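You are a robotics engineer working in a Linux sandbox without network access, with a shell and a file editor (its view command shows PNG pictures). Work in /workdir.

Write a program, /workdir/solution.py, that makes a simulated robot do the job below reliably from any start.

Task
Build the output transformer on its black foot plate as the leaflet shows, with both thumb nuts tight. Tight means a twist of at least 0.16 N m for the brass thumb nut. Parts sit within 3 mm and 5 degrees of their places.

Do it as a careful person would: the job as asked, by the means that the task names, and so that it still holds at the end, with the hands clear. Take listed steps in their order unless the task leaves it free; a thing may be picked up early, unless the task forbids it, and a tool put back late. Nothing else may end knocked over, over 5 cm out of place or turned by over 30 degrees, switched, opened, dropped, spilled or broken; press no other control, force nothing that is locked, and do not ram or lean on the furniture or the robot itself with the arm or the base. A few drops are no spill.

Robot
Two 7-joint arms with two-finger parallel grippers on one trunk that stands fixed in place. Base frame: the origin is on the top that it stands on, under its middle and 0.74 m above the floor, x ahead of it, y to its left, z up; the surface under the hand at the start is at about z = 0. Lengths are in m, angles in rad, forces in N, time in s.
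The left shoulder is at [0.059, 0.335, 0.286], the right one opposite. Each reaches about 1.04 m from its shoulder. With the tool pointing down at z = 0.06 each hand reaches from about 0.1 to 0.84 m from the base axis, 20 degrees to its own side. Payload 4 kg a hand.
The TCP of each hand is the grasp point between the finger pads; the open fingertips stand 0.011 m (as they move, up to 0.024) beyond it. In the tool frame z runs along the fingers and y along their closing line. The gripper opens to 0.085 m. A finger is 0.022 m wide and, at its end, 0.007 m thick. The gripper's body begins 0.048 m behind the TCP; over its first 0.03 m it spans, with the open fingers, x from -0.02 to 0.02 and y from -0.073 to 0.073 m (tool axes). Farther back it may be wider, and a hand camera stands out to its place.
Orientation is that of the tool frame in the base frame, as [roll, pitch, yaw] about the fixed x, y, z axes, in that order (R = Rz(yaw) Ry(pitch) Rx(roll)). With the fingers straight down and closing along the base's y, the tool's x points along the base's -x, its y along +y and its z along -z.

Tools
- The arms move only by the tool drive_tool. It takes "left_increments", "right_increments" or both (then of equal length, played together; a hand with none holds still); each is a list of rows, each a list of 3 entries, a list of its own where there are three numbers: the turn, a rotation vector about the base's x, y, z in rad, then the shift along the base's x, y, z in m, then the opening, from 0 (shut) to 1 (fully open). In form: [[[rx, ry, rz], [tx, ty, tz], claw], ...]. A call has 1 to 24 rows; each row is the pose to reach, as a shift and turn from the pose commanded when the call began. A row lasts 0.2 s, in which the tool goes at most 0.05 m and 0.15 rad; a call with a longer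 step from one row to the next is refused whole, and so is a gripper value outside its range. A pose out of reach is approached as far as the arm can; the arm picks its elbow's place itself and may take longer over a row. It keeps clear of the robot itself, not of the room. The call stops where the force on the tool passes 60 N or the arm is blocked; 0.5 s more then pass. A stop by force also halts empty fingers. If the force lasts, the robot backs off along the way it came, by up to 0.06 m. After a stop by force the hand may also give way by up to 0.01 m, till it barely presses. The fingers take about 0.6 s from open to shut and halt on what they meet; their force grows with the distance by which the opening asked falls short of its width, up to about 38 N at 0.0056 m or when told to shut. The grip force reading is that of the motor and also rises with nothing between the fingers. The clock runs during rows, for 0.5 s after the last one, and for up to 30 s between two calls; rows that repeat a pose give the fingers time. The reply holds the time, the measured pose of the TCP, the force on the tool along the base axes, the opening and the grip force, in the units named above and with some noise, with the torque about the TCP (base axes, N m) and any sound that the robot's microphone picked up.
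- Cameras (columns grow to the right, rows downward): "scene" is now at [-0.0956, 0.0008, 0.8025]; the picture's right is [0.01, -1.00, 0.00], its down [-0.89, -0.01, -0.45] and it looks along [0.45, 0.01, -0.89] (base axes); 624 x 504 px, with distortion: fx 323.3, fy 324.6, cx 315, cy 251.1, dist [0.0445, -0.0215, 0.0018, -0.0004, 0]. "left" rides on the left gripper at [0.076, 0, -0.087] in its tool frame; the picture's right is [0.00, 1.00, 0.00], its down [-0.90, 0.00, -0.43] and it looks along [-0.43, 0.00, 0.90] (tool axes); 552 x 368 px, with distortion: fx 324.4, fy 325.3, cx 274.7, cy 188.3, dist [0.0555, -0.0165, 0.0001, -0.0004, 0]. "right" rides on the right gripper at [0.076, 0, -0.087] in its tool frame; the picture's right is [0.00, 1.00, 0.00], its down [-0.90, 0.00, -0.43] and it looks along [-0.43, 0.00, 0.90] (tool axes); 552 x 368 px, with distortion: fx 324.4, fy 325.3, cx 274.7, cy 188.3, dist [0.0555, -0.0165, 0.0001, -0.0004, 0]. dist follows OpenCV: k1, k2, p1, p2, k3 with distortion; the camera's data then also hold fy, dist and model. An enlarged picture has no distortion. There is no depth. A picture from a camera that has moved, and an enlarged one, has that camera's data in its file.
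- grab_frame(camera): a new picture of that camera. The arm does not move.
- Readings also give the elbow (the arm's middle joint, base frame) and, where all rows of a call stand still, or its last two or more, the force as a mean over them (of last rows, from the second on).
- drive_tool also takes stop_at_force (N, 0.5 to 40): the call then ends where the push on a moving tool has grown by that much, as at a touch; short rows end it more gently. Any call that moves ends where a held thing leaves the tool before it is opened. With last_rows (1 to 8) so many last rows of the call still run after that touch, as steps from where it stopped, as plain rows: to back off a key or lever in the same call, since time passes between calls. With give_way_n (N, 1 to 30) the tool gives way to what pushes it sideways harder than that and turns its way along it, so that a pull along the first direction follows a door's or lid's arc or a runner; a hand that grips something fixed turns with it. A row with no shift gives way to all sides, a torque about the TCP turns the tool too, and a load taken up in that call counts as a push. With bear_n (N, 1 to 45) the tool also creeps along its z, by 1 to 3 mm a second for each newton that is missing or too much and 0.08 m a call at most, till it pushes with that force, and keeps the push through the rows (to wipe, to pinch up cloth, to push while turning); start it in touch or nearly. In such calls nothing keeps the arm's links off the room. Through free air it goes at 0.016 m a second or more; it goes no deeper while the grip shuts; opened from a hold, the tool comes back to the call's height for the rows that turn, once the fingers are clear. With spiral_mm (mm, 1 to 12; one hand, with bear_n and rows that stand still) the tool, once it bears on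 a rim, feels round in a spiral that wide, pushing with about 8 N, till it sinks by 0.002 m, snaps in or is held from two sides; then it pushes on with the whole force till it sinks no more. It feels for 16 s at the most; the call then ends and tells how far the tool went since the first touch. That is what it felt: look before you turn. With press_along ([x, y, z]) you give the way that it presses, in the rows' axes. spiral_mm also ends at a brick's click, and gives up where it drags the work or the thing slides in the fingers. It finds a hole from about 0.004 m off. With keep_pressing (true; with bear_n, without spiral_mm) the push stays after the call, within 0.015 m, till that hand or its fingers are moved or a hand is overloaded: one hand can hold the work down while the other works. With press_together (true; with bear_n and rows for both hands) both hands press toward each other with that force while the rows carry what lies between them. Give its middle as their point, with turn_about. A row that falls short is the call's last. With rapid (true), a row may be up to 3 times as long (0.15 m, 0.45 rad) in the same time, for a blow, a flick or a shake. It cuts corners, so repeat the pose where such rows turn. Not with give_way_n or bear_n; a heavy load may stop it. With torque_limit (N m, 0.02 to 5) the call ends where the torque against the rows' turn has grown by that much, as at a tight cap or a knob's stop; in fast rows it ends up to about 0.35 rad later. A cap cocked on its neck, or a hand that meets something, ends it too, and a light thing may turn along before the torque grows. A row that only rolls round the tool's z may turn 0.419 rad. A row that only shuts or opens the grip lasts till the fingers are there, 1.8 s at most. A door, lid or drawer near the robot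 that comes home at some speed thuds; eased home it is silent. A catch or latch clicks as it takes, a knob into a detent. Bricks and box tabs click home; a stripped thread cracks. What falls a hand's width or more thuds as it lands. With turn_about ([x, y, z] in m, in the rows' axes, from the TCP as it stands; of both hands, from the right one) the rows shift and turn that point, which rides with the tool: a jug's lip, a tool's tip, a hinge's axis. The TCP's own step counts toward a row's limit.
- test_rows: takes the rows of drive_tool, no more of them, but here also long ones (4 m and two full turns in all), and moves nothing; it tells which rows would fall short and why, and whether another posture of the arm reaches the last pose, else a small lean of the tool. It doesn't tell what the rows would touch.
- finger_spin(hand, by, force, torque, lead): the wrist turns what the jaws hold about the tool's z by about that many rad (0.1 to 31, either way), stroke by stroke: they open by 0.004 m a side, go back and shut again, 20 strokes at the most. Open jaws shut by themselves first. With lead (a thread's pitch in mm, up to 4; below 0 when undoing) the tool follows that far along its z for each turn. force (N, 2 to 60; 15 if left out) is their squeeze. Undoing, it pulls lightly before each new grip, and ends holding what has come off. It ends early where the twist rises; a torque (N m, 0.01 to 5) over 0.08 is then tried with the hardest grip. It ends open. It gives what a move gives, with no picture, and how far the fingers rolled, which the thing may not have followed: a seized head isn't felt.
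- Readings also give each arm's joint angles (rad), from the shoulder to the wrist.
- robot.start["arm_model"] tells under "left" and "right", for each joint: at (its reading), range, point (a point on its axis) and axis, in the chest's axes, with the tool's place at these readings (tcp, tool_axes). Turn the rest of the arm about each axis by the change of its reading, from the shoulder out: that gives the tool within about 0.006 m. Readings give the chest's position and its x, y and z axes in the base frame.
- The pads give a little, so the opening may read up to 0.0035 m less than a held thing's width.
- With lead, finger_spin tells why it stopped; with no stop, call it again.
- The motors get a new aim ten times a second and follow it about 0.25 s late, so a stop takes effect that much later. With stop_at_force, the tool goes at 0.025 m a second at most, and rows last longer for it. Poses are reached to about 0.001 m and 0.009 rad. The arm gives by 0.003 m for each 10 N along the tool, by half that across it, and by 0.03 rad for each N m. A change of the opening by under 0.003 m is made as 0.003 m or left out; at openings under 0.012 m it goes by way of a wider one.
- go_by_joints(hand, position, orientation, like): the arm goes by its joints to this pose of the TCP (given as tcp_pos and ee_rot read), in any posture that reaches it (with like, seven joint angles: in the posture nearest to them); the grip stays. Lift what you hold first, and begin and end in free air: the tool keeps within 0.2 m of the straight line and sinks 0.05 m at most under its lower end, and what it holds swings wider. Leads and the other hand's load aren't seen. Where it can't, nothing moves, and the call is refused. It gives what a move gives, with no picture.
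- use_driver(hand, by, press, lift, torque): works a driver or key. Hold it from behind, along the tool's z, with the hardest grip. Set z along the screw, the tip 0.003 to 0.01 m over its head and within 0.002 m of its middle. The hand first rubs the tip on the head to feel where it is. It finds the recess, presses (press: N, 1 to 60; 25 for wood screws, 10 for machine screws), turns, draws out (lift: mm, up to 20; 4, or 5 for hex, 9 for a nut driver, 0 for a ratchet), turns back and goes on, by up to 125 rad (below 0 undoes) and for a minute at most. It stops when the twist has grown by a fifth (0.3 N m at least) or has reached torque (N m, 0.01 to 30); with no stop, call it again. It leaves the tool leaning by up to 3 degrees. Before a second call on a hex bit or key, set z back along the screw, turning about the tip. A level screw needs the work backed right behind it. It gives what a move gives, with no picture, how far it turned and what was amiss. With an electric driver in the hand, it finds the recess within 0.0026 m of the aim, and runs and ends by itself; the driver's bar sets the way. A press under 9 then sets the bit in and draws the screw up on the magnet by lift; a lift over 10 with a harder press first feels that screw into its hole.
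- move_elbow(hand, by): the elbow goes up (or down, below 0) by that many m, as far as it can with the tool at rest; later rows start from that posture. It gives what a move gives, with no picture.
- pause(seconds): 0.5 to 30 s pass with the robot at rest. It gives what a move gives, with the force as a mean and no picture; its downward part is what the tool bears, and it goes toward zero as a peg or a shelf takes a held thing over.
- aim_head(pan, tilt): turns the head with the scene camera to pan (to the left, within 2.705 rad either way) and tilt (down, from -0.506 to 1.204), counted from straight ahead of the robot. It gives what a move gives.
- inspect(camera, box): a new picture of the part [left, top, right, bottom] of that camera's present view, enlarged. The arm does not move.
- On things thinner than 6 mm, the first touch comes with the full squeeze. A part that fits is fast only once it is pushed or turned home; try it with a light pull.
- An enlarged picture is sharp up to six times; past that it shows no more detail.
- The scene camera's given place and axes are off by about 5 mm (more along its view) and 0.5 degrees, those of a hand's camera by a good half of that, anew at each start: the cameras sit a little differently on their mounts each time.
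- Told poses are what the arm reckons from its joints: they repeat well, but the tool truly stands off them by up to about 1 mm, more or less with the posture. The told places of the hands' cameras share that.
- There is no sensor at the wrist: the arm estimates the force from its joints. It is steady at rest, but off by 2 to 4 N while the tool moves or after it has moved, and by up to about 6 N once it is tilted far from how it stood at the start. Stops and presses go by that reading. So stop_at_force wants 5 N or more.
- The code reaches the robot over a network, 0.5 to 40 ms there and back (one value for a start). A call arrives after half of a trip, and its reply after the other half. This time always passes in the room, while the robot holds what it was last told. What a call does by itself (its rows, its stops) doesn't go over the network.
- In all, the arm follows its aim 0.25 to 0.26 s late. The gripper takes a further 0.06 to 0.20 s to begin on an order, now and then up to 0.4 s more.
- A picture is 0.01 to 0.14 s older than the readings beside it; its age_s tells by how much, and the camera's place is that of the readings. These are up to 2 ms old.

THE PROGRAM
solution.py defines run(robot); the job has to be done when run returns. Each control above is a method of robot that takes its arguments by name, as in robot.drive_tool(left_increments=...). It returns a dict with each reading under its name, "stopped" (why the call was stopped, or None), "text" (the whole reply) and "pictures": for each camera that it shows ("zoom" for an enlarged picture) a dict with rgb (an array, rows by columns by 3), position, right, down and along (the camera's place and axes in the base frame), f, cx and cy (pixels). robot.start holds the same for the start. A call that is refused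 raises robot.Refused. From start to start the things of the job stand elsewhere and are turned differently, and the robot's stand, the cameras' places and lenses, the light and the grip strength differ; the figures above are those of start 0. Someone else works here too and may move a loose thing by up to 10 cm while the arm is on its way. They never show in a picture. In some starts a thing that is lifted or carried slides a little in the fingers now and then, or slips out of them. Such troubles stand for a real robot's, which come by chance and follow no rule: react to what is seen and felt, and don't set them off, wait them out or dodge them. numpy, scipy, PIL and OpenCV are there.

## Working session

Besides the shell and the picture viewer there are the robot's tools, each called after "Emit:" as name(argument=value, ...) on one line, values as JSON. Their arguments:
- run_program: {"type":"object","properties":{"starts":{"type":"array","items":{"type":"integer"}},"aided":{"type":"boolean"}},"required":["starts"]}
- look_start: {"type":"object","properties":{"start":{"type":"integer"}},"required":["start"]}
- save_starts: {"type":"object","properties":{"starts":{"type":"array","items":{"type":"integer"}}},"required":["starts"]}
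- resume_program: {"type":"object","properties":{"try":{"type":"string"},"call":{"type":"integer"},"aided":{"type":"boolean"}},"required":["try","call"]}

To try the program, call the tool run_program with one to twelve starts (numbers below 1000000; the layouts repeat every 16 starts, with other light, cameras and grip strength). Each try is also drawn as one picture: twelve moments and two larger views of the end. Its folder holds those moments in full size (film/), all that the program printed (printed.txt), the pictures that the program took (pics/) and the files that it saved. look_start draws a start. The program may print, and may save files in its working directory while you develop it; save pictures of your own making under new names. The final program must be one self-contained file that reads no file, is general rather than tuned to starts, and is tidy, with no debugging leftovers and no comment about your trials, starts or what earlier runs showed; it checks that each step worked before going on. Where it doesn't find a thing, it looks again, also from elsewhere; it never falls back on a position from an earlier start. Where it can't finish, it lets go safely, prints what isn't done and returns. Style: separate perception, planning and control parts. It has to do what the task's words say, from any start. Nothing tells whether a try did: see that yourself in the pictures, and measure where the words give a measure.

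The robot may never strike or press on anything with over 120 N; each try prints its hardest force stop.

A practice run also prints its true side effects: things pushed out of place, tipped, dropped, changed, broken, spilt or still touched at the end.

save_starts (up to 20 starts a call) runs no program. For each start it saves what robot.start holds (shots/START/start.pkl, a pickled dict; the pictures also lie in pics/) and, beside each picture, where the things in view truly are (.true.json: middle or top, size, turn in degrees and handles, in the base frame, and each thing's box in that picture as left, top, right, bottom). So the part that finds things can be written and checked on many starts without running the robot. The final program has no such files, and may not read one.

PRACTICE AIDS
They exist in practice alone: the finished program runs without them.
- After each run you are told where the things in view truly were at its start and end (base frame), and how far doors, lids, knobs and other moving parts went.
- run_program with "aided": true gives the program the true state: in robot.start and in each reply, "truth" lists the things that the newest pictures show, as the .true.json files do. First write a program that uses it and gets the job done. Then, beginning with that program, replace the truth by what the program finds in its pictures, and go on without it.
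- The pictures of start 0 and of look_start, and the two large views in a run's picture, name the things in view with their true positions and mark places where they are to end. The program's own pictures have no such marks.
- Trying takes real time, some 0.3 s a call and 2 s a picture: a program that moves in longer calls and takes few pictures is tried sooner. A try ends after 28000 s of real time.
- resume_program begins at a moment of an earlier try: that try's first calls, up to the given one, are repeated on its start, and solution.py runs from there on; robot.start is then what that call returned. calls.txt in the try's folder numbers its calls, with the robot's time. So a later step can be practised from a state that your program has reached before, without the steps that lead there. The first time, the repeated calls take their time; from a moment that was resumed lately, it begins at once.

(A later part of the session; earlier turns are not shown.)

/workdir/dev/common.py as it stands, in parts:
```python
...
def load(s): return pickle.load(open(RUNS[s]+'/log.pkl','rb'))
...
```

```bash
cd /workdir; cat src/10_geometry.py src/20_models.py
```

```text
import itertools
import math

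import cv2
import numpy as np
from scipy.optimize import least_squares
from scipy.spatial.transform import Rotation

MM = 0.001
EX, EY, EZ = np.eye(3)


# ======================================================================================
# Geometry: poses are 4 x 4 matrices, lengths are in metres
# ======================================================================================

def unit(v):
    v = np.asarray(v, float)
    return v / np.maximum(np.linalg.norm(v, axis=-1, keepdims=True), 1e-12)


def norm(v):
    return float(np.linalg.norm(v))


def rot(vector):
    return Rotation.from_rotvec(vector).as_matrix()


def rotvec(matrix):
    return Rotation.from_matrix(matrix[:3, :3]).as_rotvec()


def pose(position=(0, 0, 0), rotation=np.eye(3)):
    T = np.eye(4)
    T[:3, :3], T[:3, 3] = rotation, position
    return T


def turn(vector):
    return pose(rotation=rot(vector))


def inverse(T):
    return pose(-T[:3, :3].T @ T[:3, 3], T[:3, :3].T)


def apply(T, points):
    return np.asarray(points) @ T[:3, :3].T + T[:3, 3]


def shifted(T, shift):
    return pose(T[:3, 3] + shift, T[:3, :3])


def nudged(T, step):
    """T shifted by step[:3] and turned about its own origin by step[3:], in base axes."""
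    return pose(T[:3, 3] + step[:3], rot(step[3:]) @ T[:3, :3])


def difference(A, B):
    """The step with which nudged(B, step) is A."""
    return np.r_[A[:3, 3] - B[:3, 3], rotvec(A[:3, :3] @ B[:3, :3].T)]


def swing(a, b):
    """The smallest rotation that takes the direction a to the direction b."""
    axis = np.cross(unit(a), unit(b))
    return rot(unit(axis) * math.atan2(norm(axis), unit(a) @ unit(b)))


def angle_between(a, b):
    return math.acos(np.clip(unit(a) @ unit(b), -1, 1))


def heading(T):
    return math.atan2(T[1, 0], T[0, 0])


def grid(*axes):
    return np.stack(np.meshgrid(*axes, indexing="ij"), -1).reshape(-1, len(axes))


class Slab:
    """A box with rounded upright corners, given in mm; a cylinder is its roundest case."""

    def __init__(self, length, width, bottom, top, radius=0.0, x=0.0, y=0.0, outlined=True):
        self.centre = np.array([x, y, (bottom + top) / 2]) * MM
        self.half = np.array([length, width, top - bottom]) * MM / 2
        self.radius = radius * MM
        self.outlined = outlined
        self.round = radius * 2 >= max(length, width)

    def side_distance(self, points):
        """Signed distance of the points from the outline, seen along z."""
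        a = np.abs(points[..., 0] - self.centre[0]) - self.half[0] + self.radius
        b = np.abs(points[..., 1] - self.centre[1]) - self.half[1] + self.radius
        return np.hypot(np.maximum(a, 0), np.maximum(b, 0)) + np.minimum(np.maximum(a, b), 0) - self.radius

    def distance(self, points):
        """Signed distance of the points from the surface."""
        side, end = self.side_distance(points), np.abs(points[..., 2] - self.centre[2]) - self.half[2]
        return np.hypot(np.maximum(side, 0), np.maximum(end, 0)) + np.minimum(np.maximum(side, end), 0)

    def rim(self, step):
        """Points round the outline at mid height, and the outward normals there."""
        inner = self.half[:2] - self.radius
        points, normals = [], []
        for k in range(4):
            out = np.round([math.cos(k * math.pi / 2), math.sin(k * math.pi / 2)])
            along = np.array([-out[1], out[0]])
            reach = abs(along @ inner)
            count = int(round(2 * reach / step))
            for s in (np.arange(count) + 0.5) / max(count, 1):
                points.append(out * self.half[:2] + along * reach * (2 * s - 1))
                normals.append(out)
            count = max(6 if self.round else 1, int(round(self.radius * math.pi / 2 / step))) if self.radius else 0
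            for s in (np.arange(count) + 0.5) / max(count, 1):
                normal = out * math.cos(s * math.pi / 2) + along * math.sin(s * math.pi / 2)
                points.append((out + along) * inner + normal * self.radius)
                normals.append(normal)
        flat = np.zeros((len(points), 1))
        return np.hstack([points, flat]) + self.centre, np.hstack([normals, flat])

    def heights(self, step):
        count = max(1, int(round(2 * self.half[2] / step)))
        return ((np.arange(count) + 0.5) / count * 2 - 1) * self.half[2]

    def creases(self, step):
        """Points on the edges, each with the normals of the two faces that meet there."""
        points, normals = self.rim(step)
        found = [(points + s * self.half[2] * EZ, normals, np.tile(s * EZ, (len(points), 1))) for s in (-1, 1)]
        if not self.radius:
            z = self.heights(step)[:, None]
            for sx, sy in itertools.product((-1, 1), repeat=2):
                corner = self.centre + self.half * [sx, sy, 0]
                found.append((corner + z * EZ, np.tile(sx * EX, (len(z), 1)), np.tile(sy * EY, (len(z), 1))))
        return [np.vstack(column) for column in zip(*found)]

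    def limbs(self, eye, step):
        """Points on the two lines along which a cylinder turns away from the eye."""
        dx, dy = eye[:2] - self.centre[:2]
        if math.hypot(dx, dy) < 2 * self.radius:
            return np.zeros((0, 3))
        spread = math.acos(self.radius / math.hypot(dx, dy))
        z = self.heights(step)[:, None]
        angles = math.atan2(dy, dx) + np.array([-spread, spread])
        return np.vstack([self.centre + self.radius * np.array([math.cos(a), math.sin(a), 0]) + z * EZ
                          for a in angles])


def cylinder(diameter, bottom, top, x=0.0, y=0.0, outlined=True):
    return Slab(diameter, diameter, bottom, top, diameter / 2, x, y, outlined)


class Shape:
    """Slabs joined together, less some through holes, with the edges that a camera can see."""

    def __init__(self, solids, holes=(), step=2.0):
        self.solids, self.holes, self.step = list(solids), list(holes), step * MM
        self.low = np.min([s.centre - s.half for s in self.solids], axis=0)
        self.high = np.max([s.centre + s.half for s in self.solids], axis=0)
        self.corners = grid(*zip(self.low, self.high))
        self.reach = float(np.linalg.norm(self.corners, axis=1).max())
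        drawn = [s.creases(self.step) for s in self.solids + self.holes if s.outlined]
        points, first, second = [np.vstack(column) for column in zip(*drawn)] if drawn else np.zeros((3, 0, 3))
        filled = sum(self.distance(points + 0.1 * MM * (a * first + b * second)) < 0
                     for a, b in itertools.product((-1, 1), repeat=2))
        real = filled % 2 == 1
        self.points, self.tangents = points[real], np.cross(first, second)[real]

    def distance(self, points):
        d = self.solids[0].distance(points)
        for solid in self.solids[1:]:
            d = np.minimum(d, solid.distance(points))
        for hole in self.holes:
            d = np.maximum(d, -hole.side_distance(points))
        return d

    def hides(self, points, eye):
        """Which of the points have this shape between them and the eye (all in its own frame)."""
        rays = eye - points
        rays = np.where(np.abs(rays) < 1e-9, 1e-9, rays)
        length = np.linalg.norm(rays, axis=1)
        hidden = np.zeros(len(points), bool)
        for solid in self.solids:
            a = (solid.centre - solid.half - points) / rays
            b = (solid.centre + solid.half - points) / rays
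            enter = np.maximum(np.minimum(a, b).max(axis=1), 0.3 * MM / length)
            leave = np.minimum(np.maximum(a, b).min(axis=1), 1)
            cut = np.flatnonzero((leave > enter) & ~hidden)
            if len(cut):
                t = enter[cut, None] + (leave - enter)[cut, None] * np.linspace(0.03, 0.97, 9)
                samples = points[cut, None] + t[..., None] * rays[cut, None]
                d = solid.distance(samples)
                for hole in self.holes:
                    d = np.maximum(d, -hole.side_distance(samples))
                hidden[cut] = (d < -0.02 * MM).any(axis=1)
        return hidden

    def edges_seen_from(self, eye):
        points, tangents = [self.points], [self.tangents]
        for solid in self.solids:
            if solid.round and solid.outlined:
                limbs = solid.limbs(eye, self.step)
                limbs = limbs[self.distance(limbs) > -0.05 * MM]
                points.append(limbs)
                tangents.append(np.tile(EZ, (len(limbs), 1)))
        points, tangents = np.vstack(points), np.vstack(tangents)
        seen = ~self.hides(points, eye)
        return points[seen], tangents[seen]


# ======================================================================================
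# Models of the kit and the hand (sizes in mm)
# ======================================================================================

SIDES = (-1, 1)
STUD_X = 58
STUD_TOP = 118

# The foot plate's frame lies on the table under its middle, x along the line of the studs.
FOOT = Shape(
    [Slab(150, 70, 9, 15)]
    + [Slab(94.8, 5, 15, 20, y=s * 14.9) for s in SIDES] + [Slab(5, 24.8, 15, 20, x=s * 44.9) for s in SIDES]
    + [Slab(126, 13, 9, 15, y=s * 41.5, outlined=False) for s in SIDES]
    + [Slab(13, 46, 9, 15, x=s * 81.5, outlined=False) for s in SIDES]
    + [cylinder(11, 15, 20, x=s * STUD_X, outlined=False) for s in SIDES]
    + [cylinder(5.9, 20, STUD_TOP - 1.5, x=s * STUD_X) for s in SIDES]
    + [cylinder(3.6, STUD_TOP - 1.5, STUD_TOP, x=s * STUD_X) for s in SIDES], step=2.5)

# A part's frame lies in its middle, x along its length and z up as it sits in the transformer.
CORE = Shape([Slab(84, 24, -28, -14), Slab(28, 24, -14, 28)] + [Slab(14, 24, -14, 28, x=s * 35) for s in SIDES])
WASHER = Shape([Slab(54, 48, -1, 1, 5)], [Slab(29.2, 25.2, -1, 1)])
COIL = Shape([Slab(54, 48, 4, 5.5, 5), Slab(52, 46, -4, 4, 5, outlined=False), Slab(54, 48, -5.5, -4, 5)],
             [Slab(29.2, 25.2, -5.5, 5.5)])
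BAR = Shape([Slab(84, 24, -7, 7)])
CLAMP = Shape([Slab(140, 34, -2, 2, 3)] + [Slab(80, 3.5, -8, -2, y=s * 15, outlined=False) for s in SIDES],
              [cylinder(6.9, -2, 2, x=s * STUD_X) for s in SIDES], step=2.5)
SPACER = Shape([cylinder(14, -8, 8)], [cylinder(6.8, -8, 8)], step=1.0)
TERMINAL = Shape([Slab(140, 36, -2, 2, 3)] + [cylinder(5, 2, 8, x=x, outlined=False) for x in range(-35, 36, 14)],
                 [cylinder(6.9, -2, 2, x=s * STUD_X) for s in SIDES], step=2.5)
NUT = Shape([cylinder(23.4, -7, 7)], [cylinder(6.4, -7, 7)], step=1.2)
```

```bash
cd /workdir; cat src/30_vision.py src/40_kinematics.py
```

```text
# ======================================================================================
# Perception: fitting a model's edges to pictures
# ======================================================================================

BINS = 8  # directions into which edges are sorted for a search


def camera_pose(picture):
    axes = np.column_stack([picture["right"], picture["down"], picture["along"]])
    return pose(picture["position"], Rotation.from_matrix(axes).as_matrix())


class View:
    """A picture without distortion, its camera, and the known things that can hide others in it."""

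    def __init__(self, picture, correction=np.eye(4), blockers=()):
        rgb = np.asarray(picture["rgb"], np.float32)
        self.f, self.centre = picture["f"], np.array([picture["cx"], picture["cy"]])
        self.size = np.array(rgb.shape[1::-1])
        if picture.get("dist") is not None:
            wanted = np.array([[self.f, 0, self.centre[0]], [0, self.f, self.centre[1]], [0, 0, 1]])
            given = wanted.copy()
            given[1, 1] = picture["fy"]
            maps = cv2.initUndistortRectifyMap(given, np.array(picture["dist"]), None, wanted,
                                               tuple(self.size.tolist()), cv2.CV_32FC1)
            rgb = cv2.remap(rgb, *maps, cv2.INTER_CUBIC, borderMode=cv2.BORDER_REPLICATE)
        self.rgb = rgb
        self.gain = 150 / max(np.percentile(rgb[::4, ::4].mean(axis=2), 75), 40)
        self.told = camera_pose(picture)
        self.camera = self.told @ correction
        self.blockers = list(blockers)
        self.cache = {}

    @property
    def eye(self):
        return self.camera[:3, 3]

    def project(self, points):
        c = (np.asarray(points) - self.eye) @ self.camera[:3, :3]
        return c[..., :2] / np.maximum(c[..., 2:], 0.01) * self.f + self.centre

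    def depth(self, points):
        return np.maximum((np.asarray(points) - self.eye) @ self.camera[:3, 2], 0.01)

    def scale(self, point):
        """Pixels per metre at that point."""
        return self.f / float(self.depth(point))

    def on_plane(self, pixels, z):
        pixels = np.asarray(pixels, float)
        rays = np.concatenate([(pixels - self.centre) / self.f, np.ones_like(pixels[..., :1])], axis=-1)
        rays = rays @ self.camera[:3, :3].T
        return self.eye + rays * (z - self.eye[2]) / np.minimum(rays[..., 2:], -0.05)

    def frames(self, pixels, margin=2):
        return ((pixels >= margin) & (pixels <= self.size - 1 - margin)).all(axis=-1)

    def blocked(self, points):
        hidden = np.zeros(len(points), bool)
        for shape, T in self.blockers:
            back = inverse(T)
            hidden |= shape.hides(apply(back, points), apply(back, self.eye))
        return hidden

    def smoothed(self, sigma):
        level = max(0, round(2 * math.log2(sigma / 0.8)))
        if level not in self.cache:
            self.cache[level] = cv2.GaussianBlur(self.rgb * np.float32(self.gain), (0, 0), 0.8 * 2 ** (level / 2))
        return self.cache[level]

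    def colours(self, points):
        pixels = self.project(points)
        pixels = np.round(pixels[self.frames(pixels)]).astype(int)
        return self.smoothed(0.8)[pixels[:, 1], pixels[:, 0]]

    def edge_maps(self, cell):
        """For cells of about that many pixels: how well an edge of each direction is borne out."""
        key = ("edges", max(0, round(3 * math.log2(cell))))
        if key not in self.cache:
            size = np.maximum(np.round(self.size / 2 ** (key[1] / 3)).astype(int), 8)
            small = cv2.resize(self.smoothed(0.8), tuple(size.tolist()), interpolation=cv2.INTER_AREA)
            gx, gy = (cv2.Sobel(small, cv2.CV_32F, *order) / 8 for order in ((1, 0), (0, 1)))
            c, s = (gx * gx - gy * gy).sum(axis=2), 2 * (gx * gy).sum(axis=2)
            energy = np.hypot(c, s) + 1e-6
            strength = energy / (energy + max(20.0, 12 * np.median(energy)))
            maps = []
            for k in range(BINS):
                agree = (1 + (c * math.cos(2 * math.pi * k / BINS) + s * math.sin(2 * math.pi * k / BINS)) / energy) / 2
                maps.append(cv2.GaussianBlur((strength * agree ** 6).astype(np.float32), (0, 0), 0.9))
            maps = np.array(maps)
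            self.cache[key] = maps - 0.5 * maps.mean(axis=0), size / self.size
        return self.cache[key]


def outline(view, shape, T, use_blockers=True):
    """The edge points of a shape that a view shows: in the base frame, as pixels, and their normals."""
    points, tangents = shape.edges_seen_from(apply(inverse(T), view.eye))
    points, tangents = apply(T, points), tangents @ T[:3, :3].T
    pixels = view.project(points)
    along = view.project(points + 0.1 * MM * tangents) - pixels
    keep = np.linalg.norm(along, axis=1) > 0.25 * 0.1 * MM * view.f / view.depth(points)
    if use_blockers:
        keep &= view.frames(pixels, 3)
        keep[keep] = ~view.blocked(points[keep])
    along = unit(along[keep])
    return points[keep], pixels[keep], np.column_stack([-along[:, 1], along[:, 0]])


def nearest_edges(view, pixels, normals, reach):
    """How far along each normal (pixels) the likeliest edge of the picture lies; nan where there is none."""
    spacing = max(0.5, reach / 10)
    image = view.smoothed(max(0.8, spacing))
    count = math.ceil(reach / spacing)
    steps = np.arange(-count - 2, count + 3) * spacing
    along = np.column_stack([normals[:, 1], -normals[:, 0]]) * max(1.5, 2 * spacing)
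    lines = []
    for side in (-1, 0, 1):
        at = (pixels[:, None] + side * along[:, None] + steps[:, None] * normals[:, None]).astype(np.float32)
        lines.append(cv2.remap(image, at[..., 0], at[..., 1], cv2.INTER_CUBIC, borderMode=cv2.BORDER_REPLICATE))
    profile = sum(lines) / 3
    slope = np.linalg.norm(profile[:, 2:] - profile[:, :-2], axis=2)
    across = np.linalg.norm(lines[2] - lines[0], axis=2)[:, 2:-2] * spacing / max(1.5, 2 * spacing)
    before, here, after = slope[:, :-2], slope[:, 1:-1], slope[:, 2:]
    floor = 3.0 * max(1.0, math.sqrt(spacing / 0.5))
    peaks = (here >= before) & (here > after) & (here > floor) & (here > 2 * across)
    merit = peaks * here / (here + 4 * floor) * np.exp(-(steps[2:-2] / reach) ** 2)
    rows, best = np.arange(len(pixels)), merit.argmax(axis=1)
    a, b, c = before[rows, best], here[rows, best], after[rows, best]
    offsets = steps[2:-2][best] + 0.5 * spacing * (a - c) / np.minimum(a - 2 * b + c, -1e-6)
    return np.where(merit[rows, best] > 0, offsets, np.nan)


def claimed_by_another(pixels, normals, offsets, gap):
    """Which of the edges found lie nearer to another edge of the model than to their own."""
    found = pixels + np.nan_to_num(offsets)[:, None] * normals
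    along = np.column_stack([normals[:, 1], -normals[:, 0]])
    off = np.abs(found @ normals.T - (pixels * normals).sum(axis=1))
    beside = np.abs(found @ along.T - (pixels * along).sum(axis=1)) < gap
    rival = beside & (np.abs(normals @ normals.T) > 0.95) & (off < 0.7 * np.abs(offsets)[:, None] - 0.3)
    return rival.any(axis=1)


class Fit:
    """A pose that was found, the share of the model's edges that bear it out, and how sure it is."""

    def __init__(self, T, quality, count, information):
        self.T, self.quality, self.count, self.information = T, quality, count, information


def spread(shift, lift, tip, spin):
    """Standard deviations of a pose: level shift, height, tilt and heading."""
    return np.array([shift, shift, lift, tip, tip, spin])


def refine(shape, T, views, sigma, reach=2.5 * MM, finest=0.4 * MM, expected=None):
    """Draw the shape's edges on to those of the pictures, near an expected pose."""
    expected = T if expected is None else expected
    rounds = max(2, math.ceil(math.log(reach / finest) / math.log(1.45)))
    weights = np.diag(sigma ** -2.0)
    for now in list(np.geomspace(reach, finest, rounds)) + [finest]:
        terms = [edge_terms(view, shape, T, now) for view in views]
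        J, errors, limits, noise = [np.concatenate(column) for column in zip(*terms)]
        found = np.isfinite(errors)
        J, errors, limits, noise = J[found], errors[found], limits[found], noise[found]
        step = np.zeros(6)
        for _ in range(4):
            trust = np.maximum(1 - ((errors - J @ step) / limits) ** 2, 0) ** 2
            weighted = J.T * trust / noise ** 2
            information = weighted @ J
            step = np.linalg.solve(information + weights, weighted @ errors + weights @ difference(expected, T))
        T = nudged(T, step)
    borne_out = int((np.abs(errors - J @ step) < 0.6 * limits).sum())
    return Fit(T, borne_out / max(len(found), 1), borne_out, information)


def edge_terms(view, shape, T, reach):
    """For each edge point in view: its motion with the pose, its error, the error's limit and its noise (m)."""
    points, pixels, normals = outline(view, shape, T)
    if not len(points):
        return np.zeros((0, 6)), np.zeros(0), np.zeros(0), np.zeros(0)
    scale = view.f / view.depth(points)
    typical = float(np.median(scale))
    limit = max(reach * typical, 1.3)
    offsets = nearest_edges(view, pixels, normals, limit)
    offsets[claimed_by_another(pixels, normals, offsets, 0.55 * shape.step * typical)] = np.nan
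    slant = (normals * (pixels - view.centre)).sum(axis=1) / view.f
    motion = np.column_stack([normals, -slant]) @ view.camera[:3, :3].T
    J = np.hstack([motion, np.cross(points - T[:3, 3], motion)])
    noise = math.hypot(0.2 / typical, 0.04 * MM) * math.sqrt(max(len(points), 20) / 10)
    return J, offsets / scale, limit / scale, np.full(len(points), noise)


def search(view, shape, guesses, reach, cell, keep=4):
    """Slide each guessed pose over the picture, level and up to `reach` far; the best few, with scores."""
    if not len(guesses):
        return []
    maps, shrink = view.edge_maps(cell * view.scale(guesses[0][:3, 3]))
    radius = math.ceil(reach * view.scale(guesses[0][:3, 3]) * shrink[0])
    maps = np.pad(maps, ((0, 0), (2 * radius, 2 * radius), (2 * radius, 2 * radius)))
    windows = np.lib.stride_tricks.sliding_window_view(maps, (2 * radius + 1,) * 2, axis=(1, 2))
    found = []
    for T in guesses:
        _, pixels, normals = outline(view, shape, T, use_blockers=False)
        thin = slice(None, None, max(1, len(pixels) // 110))
        cells = np.round((pixels[thin] + 0.5) * shrink - 0.5).astype(int) + radius
        bins = np.round(np.arctan2(normals[thin, 1], normals[thin, 0]) / math.pi * BINS).astype(int) % BINS
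        inside = ((cells >= 0) & (cells < windows.shape[2:0:-1])).all(axis=1)
        if inside.sum() < 8:
            continue
        scores = windows[bins[inside], cells[inside, 1], cells[inside, 0]].sum(axis=0)
        scores /= math.sqrt(inside.sum() * len(inside))
        row, column = np.unravel_index(scores.argmax(), scores.shape)
        pixel = view.project(T[:3, 3]) + (np.array([column, row]) - radius) / shrink
        found.append((float(scores[row, column]), pose(view.on_plane(pixel, T[2, 3]), T[:3, :3])))
    return sorted(found, key=lambda item: -item[0])[:keep]


def locate(shape, guesses, views, sigma, reach, cell=1.0 * MM, keep=4, finest=0.4 * MM):
    """The best fit that a search from these guesses in the first view leads to, or None."""
    fits = [refine(shape, T, views, sigma, 2.5 * cell, finest) for _, T in search(views[0], shape, guesses, reach, cell, keep)]
    return max(fits, key=lambda fit: fit.quality, default=None)


def calibrate(sightings):
    """A hand camera's true place on its mount, from fits of the foot plate seen from several sides."""
    slop = np.diag(spread(0.25 * MM, 0.25 * MM, 0.001, 0.001) ** 2)
    whiten = [np.linalg.cholesky(np.linalg.inv(np.linalg.inv(fit.information + np.eye(6)) + slop)).T
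              for _, fit in sightings]
    level = pose(sightings[0][1].T[:3, 3] * [1, 1, 0], rot(EZ * heading(sightings[0][1].T)))

    def misfit(x):
        correction, foot = pose(x[:3], rot(x[3:6])), nudged(level, x[6:])
        errors = [w @ difference(view.told @ correction @ inverse(view.camera) @ fit.T, foot)
                  for w, (view, fit) in zip(whiten, sightings)]
        return np.concatenate(errors + [x[:6] / spread(4 * MM, 7 * MM, 0.008, 0.008),
                                        x[6:] / spread(1, 0.7 * MM, 0.001, 1)])

    x = least_squares(misfit, np.zeros(12), x_scale=MM, loss="soft_l1", f_scale=2).x
    return pose(x[:3], rot(x[3:6])), nudged(level, x[6:])


class Chain:
    """One arm's kinematics. Postures keep the elbow straight up, away from walls and leaflets."""

    def __init__(self, model, chest):
        self.home = np.array(model["at"])
        self.low, self.high = np.array(model["range"]).T
        self.points = apply(chest, model["point"])
        self.axes = unit(np.array(model["axis"]) @ chest[:3, :3].T)
        self.tool = chest @ pose(model["tcp"], Rotation.from_matrix(np.array(model["tool_axes"]).T).as_matrix())
        self.shoulder = self.points[1]
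        self.upper_arm = norm(self.points[3] - self.points[1])
        self.forearm = norm(self.points[5] - self.points[3])
        self.hand = norm(self.tool[:3, 3] - self.points[5])

    def forward(self, q):
        """The tool's pose, and a point and the axis of each joint."""
        turns = Rotation.from_rotvec(self.axes * (q - self.home)[:, None]).as_matrix()
        R, p = np.eye(3), np.zeros(3)
        points, axes = np.empty((7, 3)), np.empty((7, 3))
        for i in range(7):
            points[i], axes[i] = R @ self.points[i] + p, R @ self.axes[i]
            R = R @ turns[i]
            p = points[i] - R @ self.points[i]
        return pose(p, R) @ self.tool, points, axes

    def solve(self, tool, seed=None):
        """Joint angles for a pose of the tool, or None where it is out of reach."""
        q = self.first_guess(tool) if seed is None else np.array(seed)
        if q is None:
            return None
        free = [0, 1, 3, 4, 5, 6]
        for _ in range(25):
            reached, points, axes = self.forward(q)
            error = difference(tool, reached) * [1, 1, 1, 0.3, 0.3, 0.3]
            if norm(error) < 2e-4:
                if seed is None:
                    q = (q + math.pi) % (2 * math.pi) - math.pi
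                return q if self.slack(q) > 0 else None
            J = np.hstack([np.cross(axes, reached[:3, 3] - points), 0.3 * axes])[free].T
            step = np.linalg.solve(J.T @ J + 1e-5 * np.eye(6), J.T @ error)
            q[free] += step * min(1.0, 0.5 / np.abs(step).max())
        return None

    def first_guess(self, tool):
        wrist = tool[:3, 3] - self.hand * tool[:3, 2] - self.shoulder
        a, b, c = self.upper_arm, self.forearm, norm(wrist)
        if not 0.2 < c < a + b:
            return None
        bend = math.acos((c * c - a * a - b * b) / (2 * a * b))
        lean = angle_between(wrist, EZ) - math.acos((a * a + c * c - b * b) / (2 * a * c))
        q = np.array([math.atan2(wrist[1], wrist[0]) * self.axes[0, 2], lean, 0, bend, 0, math.pi - lean - bend, 0])
        reached, _, axes = self.forward(q)
        x = swing(tool[:3, 2], reached[:3, 2]) @ tool[:3, 0]
        q[6] = math.atan2(np.cross(reached[:3, 0], x) @ axes[6], reached[:3, 0] @ x)
        return q

    def slack(self, q):
        """How far the posture is from the nearest joint limit or from a stretched elbow."""
        margins = np.minimum(q - self.low, self.high - q) - [0.05, 0.05, 0.05, 0.03, 0.05, 0.05, 0.1]
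        return float(min(margins.min(), q[3] - 0.3))
```

```bash
cd /workdir; cat dev/common.py dev/cal.py dev/t2.py dev/showlog.py lst.py
```

```text
import glob,pickle,time,sys
for f in sorted(glob.glob('/workdir/src/*.py')): exec(compile(open(f).read(),f,'exec'))
np.set_printoptions(precision=2,suppress=True,linewidth=190)
RUNS={s:f'/workdir/runs/{"007" if s in(4,8) else "008"}_start{s}' for s in(0,1,3,4,6,7,8,10,11,14)}
def load(s): return pickle.load(open(RUNS[s]+'/log.pkl','rb'))
def draw(view,items,crop=None,w=400):
    im=np.clip(view.rgb,0,255).astype(np.uint8); allp=[]
    pts=[(outline(view,sh,T)[1],c) for sh,T,c in items]
    x0=y0=0; s=w/im.shape[1]
    if crop and pts and len(pts[0][0]):
        p=pts[0][0]; c=(p.min(0)+p.max(0))/2; r=max((p.max(0)-p.min(0)).max()*crop/2,20); x0,y0=c[0]-r,c[1]-r*.75; s=w/2/r
    im=cv2.warpAffine(im,np.array([[s,0,-x0*s],[0,s,-y0*s]]),(w,int(w*.75)),flags=cv2.INTER_CUBIC)
    for p,c in pts:
        for u in p: cv2.circle(im,tuple(np.round((u-[x0,y0])*s*16).astype(int).tolist()),10,c,-1,cv2.LINE_AA,4)
    return im
def label(im,t,y=12): cv2.putText(im,t,(2,y),0,.42,(0,0,0),3); cv2.putText(im,t,(2,y),0,.42,(255,255,255),1); return im
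def sheet(ims,cols,name='/tmp/a.png'):
    ims=list(ims)
    while len(ims)%cols: ims.append(ims[0]*0)
    cv2.imwrite(name,np.vstack([np.hstack(ims[i:i+cols]) for i in range(0,len(ims),cols)])[...,::-1])
MAG=(255,0,255);GRN=(0,255,0)
exec(open('/workdir/dev/common.py').read())
ims=[];CAL={}
for s in RUNS:
    d=load(s); F=pose(d['B']+[-0.06,0,0],rot(EZ*np.pi/2))
    for h in('right','left'):
        t=time.time(); S=[]
        for l in d['log']:
            if l['tag']=='cal' and l['cam']==h:
                v=View(l['pic']); fit=locate(FOOT,[shifted(F,EZ*z) for z in(-.006,0,.006)],[v],spread(.02,.02,.02,.05),0.015,keep=2,finest=.5*MM); S.append((v,fit))
        C,T=calibrate(S); S2=[]
        for v,f in S:
            v.camera=v.told@C; S2.append((v,refine(FOOT,T,[v],spread(.02,.02,.02,.05),1.5*MM,.5*MM)))
        C,T=calibrate(S2); CAL[s,h]=C
        res=np.array([difference(v.told@C@inverse(v.camera)@f.T,T) for v,f in S2])*1e3
        print(s,h[0],'cal',difference(C,np.eye(4))*1e3,'foot',difference(T,F)*1e3,'q',np.array([f.quality for v,f in S2]),'rms',np.sqrt((res**2).mean(0)),'%.1fs'%(time.time()-t))
        if s in(1,14): ims+=[draw(v,[(FOOT,f.T,MAG)]) for v,f in S2[:4]]
sheet(ims[:4]+ims[-4:],4); pickle.dump(CAL,open('/workdir/dev/cal.pkl','wb'))
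import pickle,time
def run(robot):
    s=robot.start; LOG=[]
    chest=pose(s['chest position'],np.array(s['chest axes']).T)
    ch={h:Chain(s['arm_model'][h],chest) for h in('left','right')}
    st={'r':s}; truth={}
    def note(r):
        for t in r.get('truth',[]): truth[(t['name'],tuple(t['centre']))]=t
        return r
    note(s)
    def meas(h): r=st['r']; return pose(r[h+'_tcp_pos'],Rotation.from_euler('xyz',r[h+'_ee_rot']).as_matrix())
    def dn(p,yaw,tilt=0): return pose(p,rot(EZ*yaw)@np.diag([-1.,1,-1])@rot(EY*tilt))
    def gj(h,T):
        q=ch[h].solve(T)
        if q is None: print('no ik',h,T[:3,3].round(3)); return False
        try: st['r']=note(robot.go_by_joints(hand=h,position=T[:3,3].tolist(),orientation=Rotation.from_matrix(T[:3,:3]).as_euler('xyz').tolist(),like=q.tolist()))
        except robot.Refused as e: print('refused',h,T[:3,3].round(3),e); return False
        if st['r']['stopped']: print(st['r']['stopped'])
        return True
    def dr(h,d,n=1,**k):
        st['r']=robot.drive_tool(**{h+'_increments':[[(d[3:]*(i+1)/n).tolist(),(d[:3]*(i+1)/n).tolist(),1] for i in range(n)]},**k)
    def pic(h,tag,X=None,z=1):
        if X is None: r=robot.grab_frame(camera=h); p=r['pictures'][h]; st[h]=p
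        else:
            p=st[h]; d=np.array(X)-p['position']; u=p['cx']+p['f']*(d@p['right'])/(d@p['along']); v=p['cy']+p['f']*(d@p['down'])/(d@p['along'])
            H,W=p['rgb'].shape[:2]; w,hh=W/z,H/z; l=np.clip(u-w/2,0,W-w);t=np.clip(v-hh/2,0,H-hh)
            r=robot.inspect(camera=h,box=[int(l),int(t),int(l+w),int(t+hh)]); p=r['pictures']['zoom']
        note(r); LOG.append(dict(tag=tag,cam=h,pic=p,r={k:v for k,v in st['r'].items() if k not in('pictures','truth','arm_model')}))
    for h in ch: dr(h,np.array([-0.04,0,0.38-meas(h)[2,3],0,0,0]),4)
    gj('left',dn([0.25,0.6,0.38],2.6)); gj('right',dn([0.34,-0.29,0.38],-1.57))
    pic('scene','wide0')
    c=[t['centre'] for t in truth.values() if t['name']=='steel clamp'][0]; B=np.array([c[0]-0.075,c[1]-0.09,0])
    st['r']=robot.aim_head(pan=float(math.atan2(B[1],0.4)*0.5),tilt=1.15)
    pic('scene','wide')
    for dx in(-0.2,0.13):
        for dy in(-0.27,0,0.27): pic('scene','tile',B+[dx,dy,0],3.6*323/st['scene']['f']*np.linalg.norm(B+[dx,dy,0]-st['scene']['position'])/0.9)
    F=B+[-0.06,0,0.02]
    def look(h,X,yaw,tilt,dist,z,tag,off=(0,0,0),wide=False):
        Rt=dn([0,0,0],yaw,tilt)[:3,:3]; ray=rot(EY*-0.40)@EZ
        if not gj(h,pose(X-Rt@(np.array([.076,0,-.087])+dist*ray+off),Rt)): return
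        pic(h,tag+'w')
        if z: pic(h,tag,X,z)
    for h,sg in(('right',-1),('left',1)):
        d=F-ch[h].shoulder; a=math.atan2(d[1],d[0])
        look(h,F,a+sg*1.2,0,0.33,2.2,'cal')
        look(h,F,a+sg*1.2,0,0.26,1.9,'cal',off=(0.04,0.05,0))
        look(h,F,a+sg*2.4,0.3,0.25,1.9,'cal')
        look(h,F,a+sg*3.6,-0.25,0.27,1.9,'cal')
        look(h,F,a+sg*4.4,0,0.25,1.9,'cal')
        for X in ([B+[-0.17,0.3,0],B+[0.05,0.3,0],B+[-0.27,0.28,0]] if h=='left' else [B+[-0.15,-0.2,0],B+[0.08,-0.24,0]]):
            d=X-ch[h].shoulder; a=math.atan2(d[1],d[0])
            if np.linalg.norm(d[:2])<0.25: look(h,X,a+sg*3.0,0,0.42,0,'over')
            else: look(h,X,a+sg*1.8,0.2,0.42,0,'over')
        gj(h,dn([0.25,0.6,0.38],2.6) if h=='left' else dn([0.34,-0.29,0.38],-1.57))
    pickle.dump(dict(log=LOG,truth=list(truth.values()),B=B,start=s),open('log.pkl','wb'))
import pickle,sys,cv2,numpy as np
d=pickle.load(open(sys.argv[1]+'/log.pkl','rb')); L=d['log'] if isinstance(d,dict) else d
tags=sys.argv[2].split(','); cols=int(sys.argv[3]); w=int(sys.argv[4]) if len(sys.argv)>4 else 400
ims=[]
for i,l in enumerate(L):
    if l['tag'] in tags or str(i) in tags:
        a=l['pic']['rgb']; s=min(w/a.shape[1],w*.75/a.shape[0]); a=cv2.resize(a,None,fx=s,fy=s,interpolation=cv2.INTER_AREA); b=np.zeros((int(w*.75)+1,w+1,3),np.uint8); b[:a.shape[0],:a.shape[1]]=a
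        cv2.putText(b,f"{i} {l['tag']}",(2,12),0,.45,(255,0,255)); ims.append(b)
while len(ims)%cols: ims.append(ims[0]*0)
cv2.imwrite('/tmp/a.png',np.vstack([np.hstack(ims[i:i+cols]) for i in range(0,len(ims),cols)])[...,::-1])
import json,glob,sys
for s in map(int,sys.argv[1:]):
    seen={}
    for f in sorted(glob.glob(f'shots/{s}/pics/*.true.json')):
        for t in json.load(open(f))['things']:
            seen[(t['name'],tuple(t['centre']))]=t
    print('--',s)
    for k,t in sorted(seen.items()):
        print('  %-22s'%t['name'],t['centre'],t.get('size'),'yaw',t.get('yaw'),'tilt',t.get('tilt'),t.get('foot_top_z'),{a:b for a,b in t.items() if a not in('name','centre','size','yaw','tilt','foot_top_z','box')} or '')
```

```bash
cd /workdir; python dev/cal.py; python lst.py 0 | cut -c1-260
```

```text
0 r cal [ 1.94  1.    6.19  1.89  7.61 -2.89] foot [-0.33  0.49  0.28 -0.52  0.18  5.51] q [0.75 0.75 0.89 0.78 0.82] rms [ 0.12  0.18  0.75 14.09  0.66  3.98] 0.9s
0 l cal [-0.54  1.64 -2.82  1.9  -0.84 -2.57] foot [ 0.08 -1.37 -0.77 -1.41 -0.12  0.03] q [0.76 0.75 0.83 0.82 0.73] rms [ 0.16  0.14  0.43 11.81  1.66  1.08] 1.0s
1 r cal [-3.09 -0.28  0.15 -6.13  0.7  -2.19] foot [-0.84 -0.73  0.1   0.21  0.65 -0.47] q [0.74 0.75 0.91 0.72 0.78] rms [ 0.13  0.21  0.61 12.99  1.45  0.97] 0.9s
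1 l cal [ 0.9  -1.33  0.15  3.59  1.18 -0.41] foot [-0.69  1.09  0.02  0.43  0.3   0.15] q [0.79 0.76 0.83 0.75 0.76] rms [0.09 0.07 0.25 2.62 1.69 0.64] 0.8s
3 r cal [ 0.95  3.05  4.63 -3.99  2.4   5.3 ] foot [ 1.69 -0.67 -0.11 -0.4  -0.64 -6.07] q [0.76 0.78 0.83 0.72] rms [ 0.11  0.14  0.43 11.11  1.98  0.93] 0.7s
3 l cal [ 2.55  3.09 -3.71 -0.14  9.99 -0.62] foot [-0.3  -0.72 -0.15 -1.12 -0.06  1.73] q [0.81 0.81 0.84 0.78 0.84] rms [ 0.12  0.13  0.52 12.87  1.75  0.7 ] 1.0s
4 r cal [-1.89  1.1  -1.31  2.54  3.21 -3.23] foot [ 0.14 -0.47  0.06  0.13  0.02 -1.79] q [0.77 0.79 0.79 0.74] rms [0.11 0.12 0.36 2.82 1.   0.97] 0.7s
4 l cal [ 3.35 -2.71 -2.56  2.02 -0.67  0.07] foot [ 0.3   0.43 -0.07 -0.59 -0.1  -0.4 ] q [0.78 0.87 0.8  0.84 0.86] rms [0.09 0.29 0.33 1.55 1.53 1.05] 0.8s
6 r cal [-0.42  2.26  3.29 -1.01  1.65 -4.2 ] foot [ 0.8  -0.28 -0.27 -0.31 -0.05 -0.63] q [0.76 0.81 0.82 0.79 0.77] rms [ 0.05  0.13  0.51 10.14  1.53  1.29] 1.0s
6 l cal [ 2.89  4.19  0.64 -0.58  3.76  2.54] foot [-1.13 -0.11 -0.15 -0.09  0.69  3.19] q [0.8  0.7  0.9  0.8  0.79] rms [ 0.14  0.21  0.51 13.76  1.41  0.54] 0.8s
7 r cal [-0.55 -1.24  2.5  -1.32 -1.42 -0.77] foot [ 0.11  0.64  0.17  0.97  0.71 -0.62] q [0.79 0.78 0.81 0.77 0.71] rms [0.06 0.15 0.38 1.96 1.38 1.37] 0.8s
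7 l cal [ 0.79  0.42  4.75  3.26 -4.27  3.14] foot [-0.89  0.61  0.37  1.65  1.57  0.86] q [0.79 0.8  0.8  0.8  0.85] rms [ 0.19  0.26  0.42 10.3   2.38  0.52] 0.9s
8 r cal [ 2.68  1.48  3.87 -1.51  5.41  3.9 ] foot [ 0.81 -1.    0.26 -0.25 -0.5  -1.02] q [0.73 0.69 0.84 0.7  0.66] rms [0.17 0.21 0.43 3.14 0.58 1.58] 1.0s
8 l cal [2.4  1.21 4.08 3.57 4.13 2.82] foot [-0.38  0.87 -0.39  0.42 -0.05 -2.21] q [0.78 0.77 0.78 0.8 ] rms [0.19 0.08 0.24 0.79 0.68 0.87] 0.8s
10 r cal [-2.41 -1.9   2.85  3.17 -5.41 -4.23] foot [-0.21 -0.71 -0.05 -0.6   0.11 -0.05] q [0.76 0.74 0.79 0.77 0.73] rms [0.22 0.13 0.3  1.75 0.84 0.99] 1.0s
10 l cal [-2.18  2.76 -1.   -3.24 -1.86  3.2 ] foot [ 1.16 -0.31 -0.11 -0.96 -0.32  1.33] q [0.63 0.75 0.75 0.76] rms [0.08 0.09 0.24 0.76 1.21 0.58] 0.8s
11 r cal [ 1.55 -1.42 -6.07  5.72  1.24  2.41] foot [ 0.36 -0.58 -0.27 -0.15 -0.26 -2.13] q [0.73 0.75 0.84 0.77 0.83] rms [0.15 0.11 0.43 4.6  0.84 1.41] 1.0s
11 l cal [-0.88  1.22  1.82  3.8   4.02 -2.54] foot [ 0.14  0.86 -0.05 -0.09 -0.33 -1.14] q [0.78 0.77 0.75 0.8  0.81] rms [ 0.07  0.16  0.36 10.11  1.3   0.87] 0.8s
14 r cal [-0.23  2.52 -4.1   0.99  1.03 -5.61] foot [ 0.77  0.23 -0.01  0.05  0.06  4.22] q [0.78 0.78 0.94 0.78 0.79] rms [ 0.32  0.26  0.55 12.84  1.3   1.4 ] 0.9s
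14 l cal [ 2.19  1.15 -1.73 -2.36  5.95 -2.54] foot [ 0.01 -1.18 -0.1  -0.71 -0.09  1.41] q [0.79 0.75 0.89 0.78 0.81] rms [ 0.46  0.22  0.54 12.72  2.31  1.07] 1.0s
-- 0
  brass thumb nut        [0.154, -0.154, 0.007] [0.024, 0.024, 0.014] yaw 141.0 tilt 0 [0.0, 0.014] 
  brass thumb nut        [0.337, -0.173, 0.016] [0.024, 0.024, 0.014] yaw -123.0 tilt 0 [0.009, 0.023] 
  brown terminal board   [0.385, -0.145, 0.028] [0.14, 0.036, 0.01] yaw -90.0 tilt 0 [0.023, 0.033] 
  bulged capacitor       [0.2, 0.36, 0.035] [0.027, 0.027, 0.054] yaw -90.0 tilt 0 [0.008, 0.062] 
  ceramic spacer         [0.263, 0.045, 0.017] [0.014, 0.014, 0.016] yaw 64.0 tilt 0 [0.009, 0.025] 
  ceramic spacer         [0.336, 0.036, 0.017] [0.014, 0.014, 0.016] yaw -176.0 tilt 0 [0.009, 0.025] 
  core bar               [0.162, -0.055, 0.014] [0.084, 0.024, 0.014] yaw 52.0 tilt 12 [0.0, 0.029] 
  insulating washer      [0.225, -0.317, 0.024] [0.054, 0.048, 0.002] yaw -90.0 tilt 0 [0.023, 0.025] 
  insulating washer      [0.31, -0.317, 0.024] [0.054, 0.048, 0.002] yaw -90.0 tilt 0 [0.023, 0.025] 
  insulating washer      [0.395, -0.317, 0.024] [0.054, 0.048, 0.002] yaw -90.0 tilt 0 [0.023, 0.025] 
  red coil               [0.317, 0.263, 0.013] [0.054, 0.048, 0.011] yaw 103.0 tilt 14 [0.0, 0.026] 
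  red coil               [0.531, 0.235, 0.006] [0.054, 0.048, 0.011] yaw -120.0 tilt 0 [0.0, 0.011] 
  steel clamp            [0.385, 0.035, 0.022] [0.14, 0.034, 0.01] yaw -90.0 tilt 0 [0.017, 0.027] 
  three-legged core      [0.301, 0.184, 0.037] [0.084, 0.024, 0.056] yaw 155.0 tilt 0 [0.009, 0.065] 
  transformer leaflet    [0.581, -0.075, 0.133] [0.42, 0.193, 0.265] yaw -92.0 tilt 0 [0.0, 0.265] 
  yellow coil            [0.054, 0.202, 0.006] [0.054, 0.048, 0.011] yaw 60.0 tilt 0 [0.0, 0.011] 
```

View /tmp/a.png

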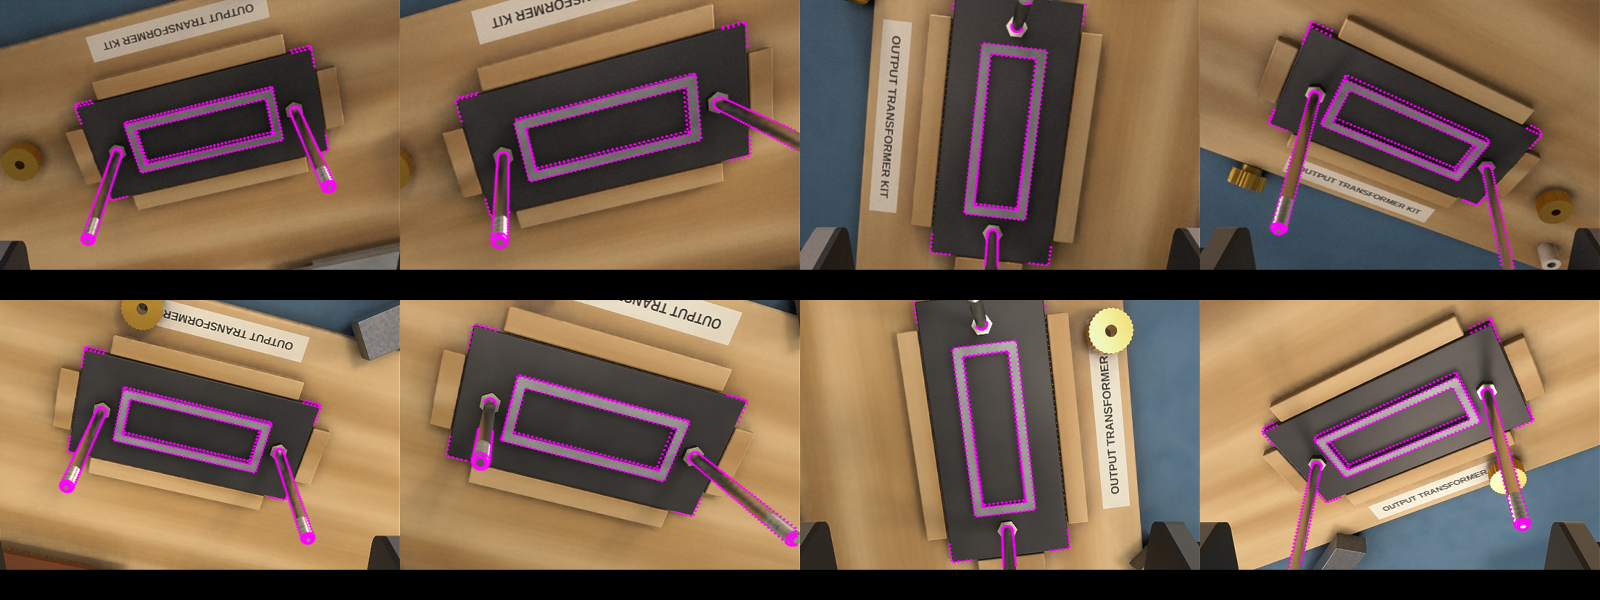

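View /workdir/start0/pics/000_scene.png

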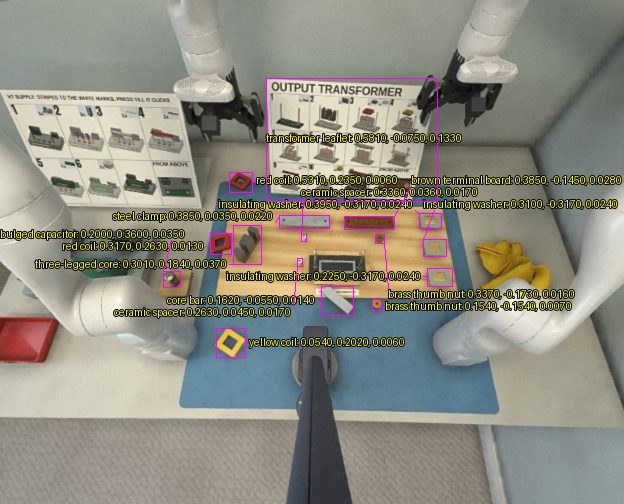

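```bash
cd /workdir; python - <<'E'
import pickle
for r in('004','005'):
    L=pickle.load(open(f'runs/{r}_start0/log.pkl','rb'))
    L=L['log'] if isinstance(L,dict) else L
    print(r,[(i,l['tag']) for i,l in enumerate(L)])
E
```

```text
004 [(0, 'foot'), (1, 'foot'), (2, 'foot'), (3, 'foot'), (4, 'foot'), (5, 'foot'), (6, 'foot'), (7, 'foot'), (8, 'foot'), (9, 'foot'), (10, 'washer'), (11, 'washer'), (12, 'washer'), (13, 'washer'), (14, 'board'), (15, 'board'), (16, 'nut'), (17, 'nut'), (18, 'clamp'), (19, 'clamp'), (20, 'spacer'), (21, 'spacer'), (22, 'core'), (23, 'core'), (24, 'core'), (25, 'core'), (26, 'coil'), (27, 'coil'), (28, 'hand'), (29, 'hand'), (30, 'hand')]
005 [(0, 'hand'), (1, 'side'), (2, 'front'), (3, 'front'), (4, 'front'), (5, 'held'), (6, 'clamp'), (7, 'clampend'), (8, 'clampside'), (9, 'stud'), (10, 'studtip'), (11, 'studfoot'), (12, 'coil'), (13, 'coilside')]
```

```bash
cd /workdir; python dev/showlog.py runs/004_start0 11,13,15,17,19,21,23,25,27 3 500; cp /tmp/a.png /tmp/b.png; python dev/showlog.py runs/005_start0 2,5,6,7,8,10,11,12,13 3 500
```

```text
(no output)
```

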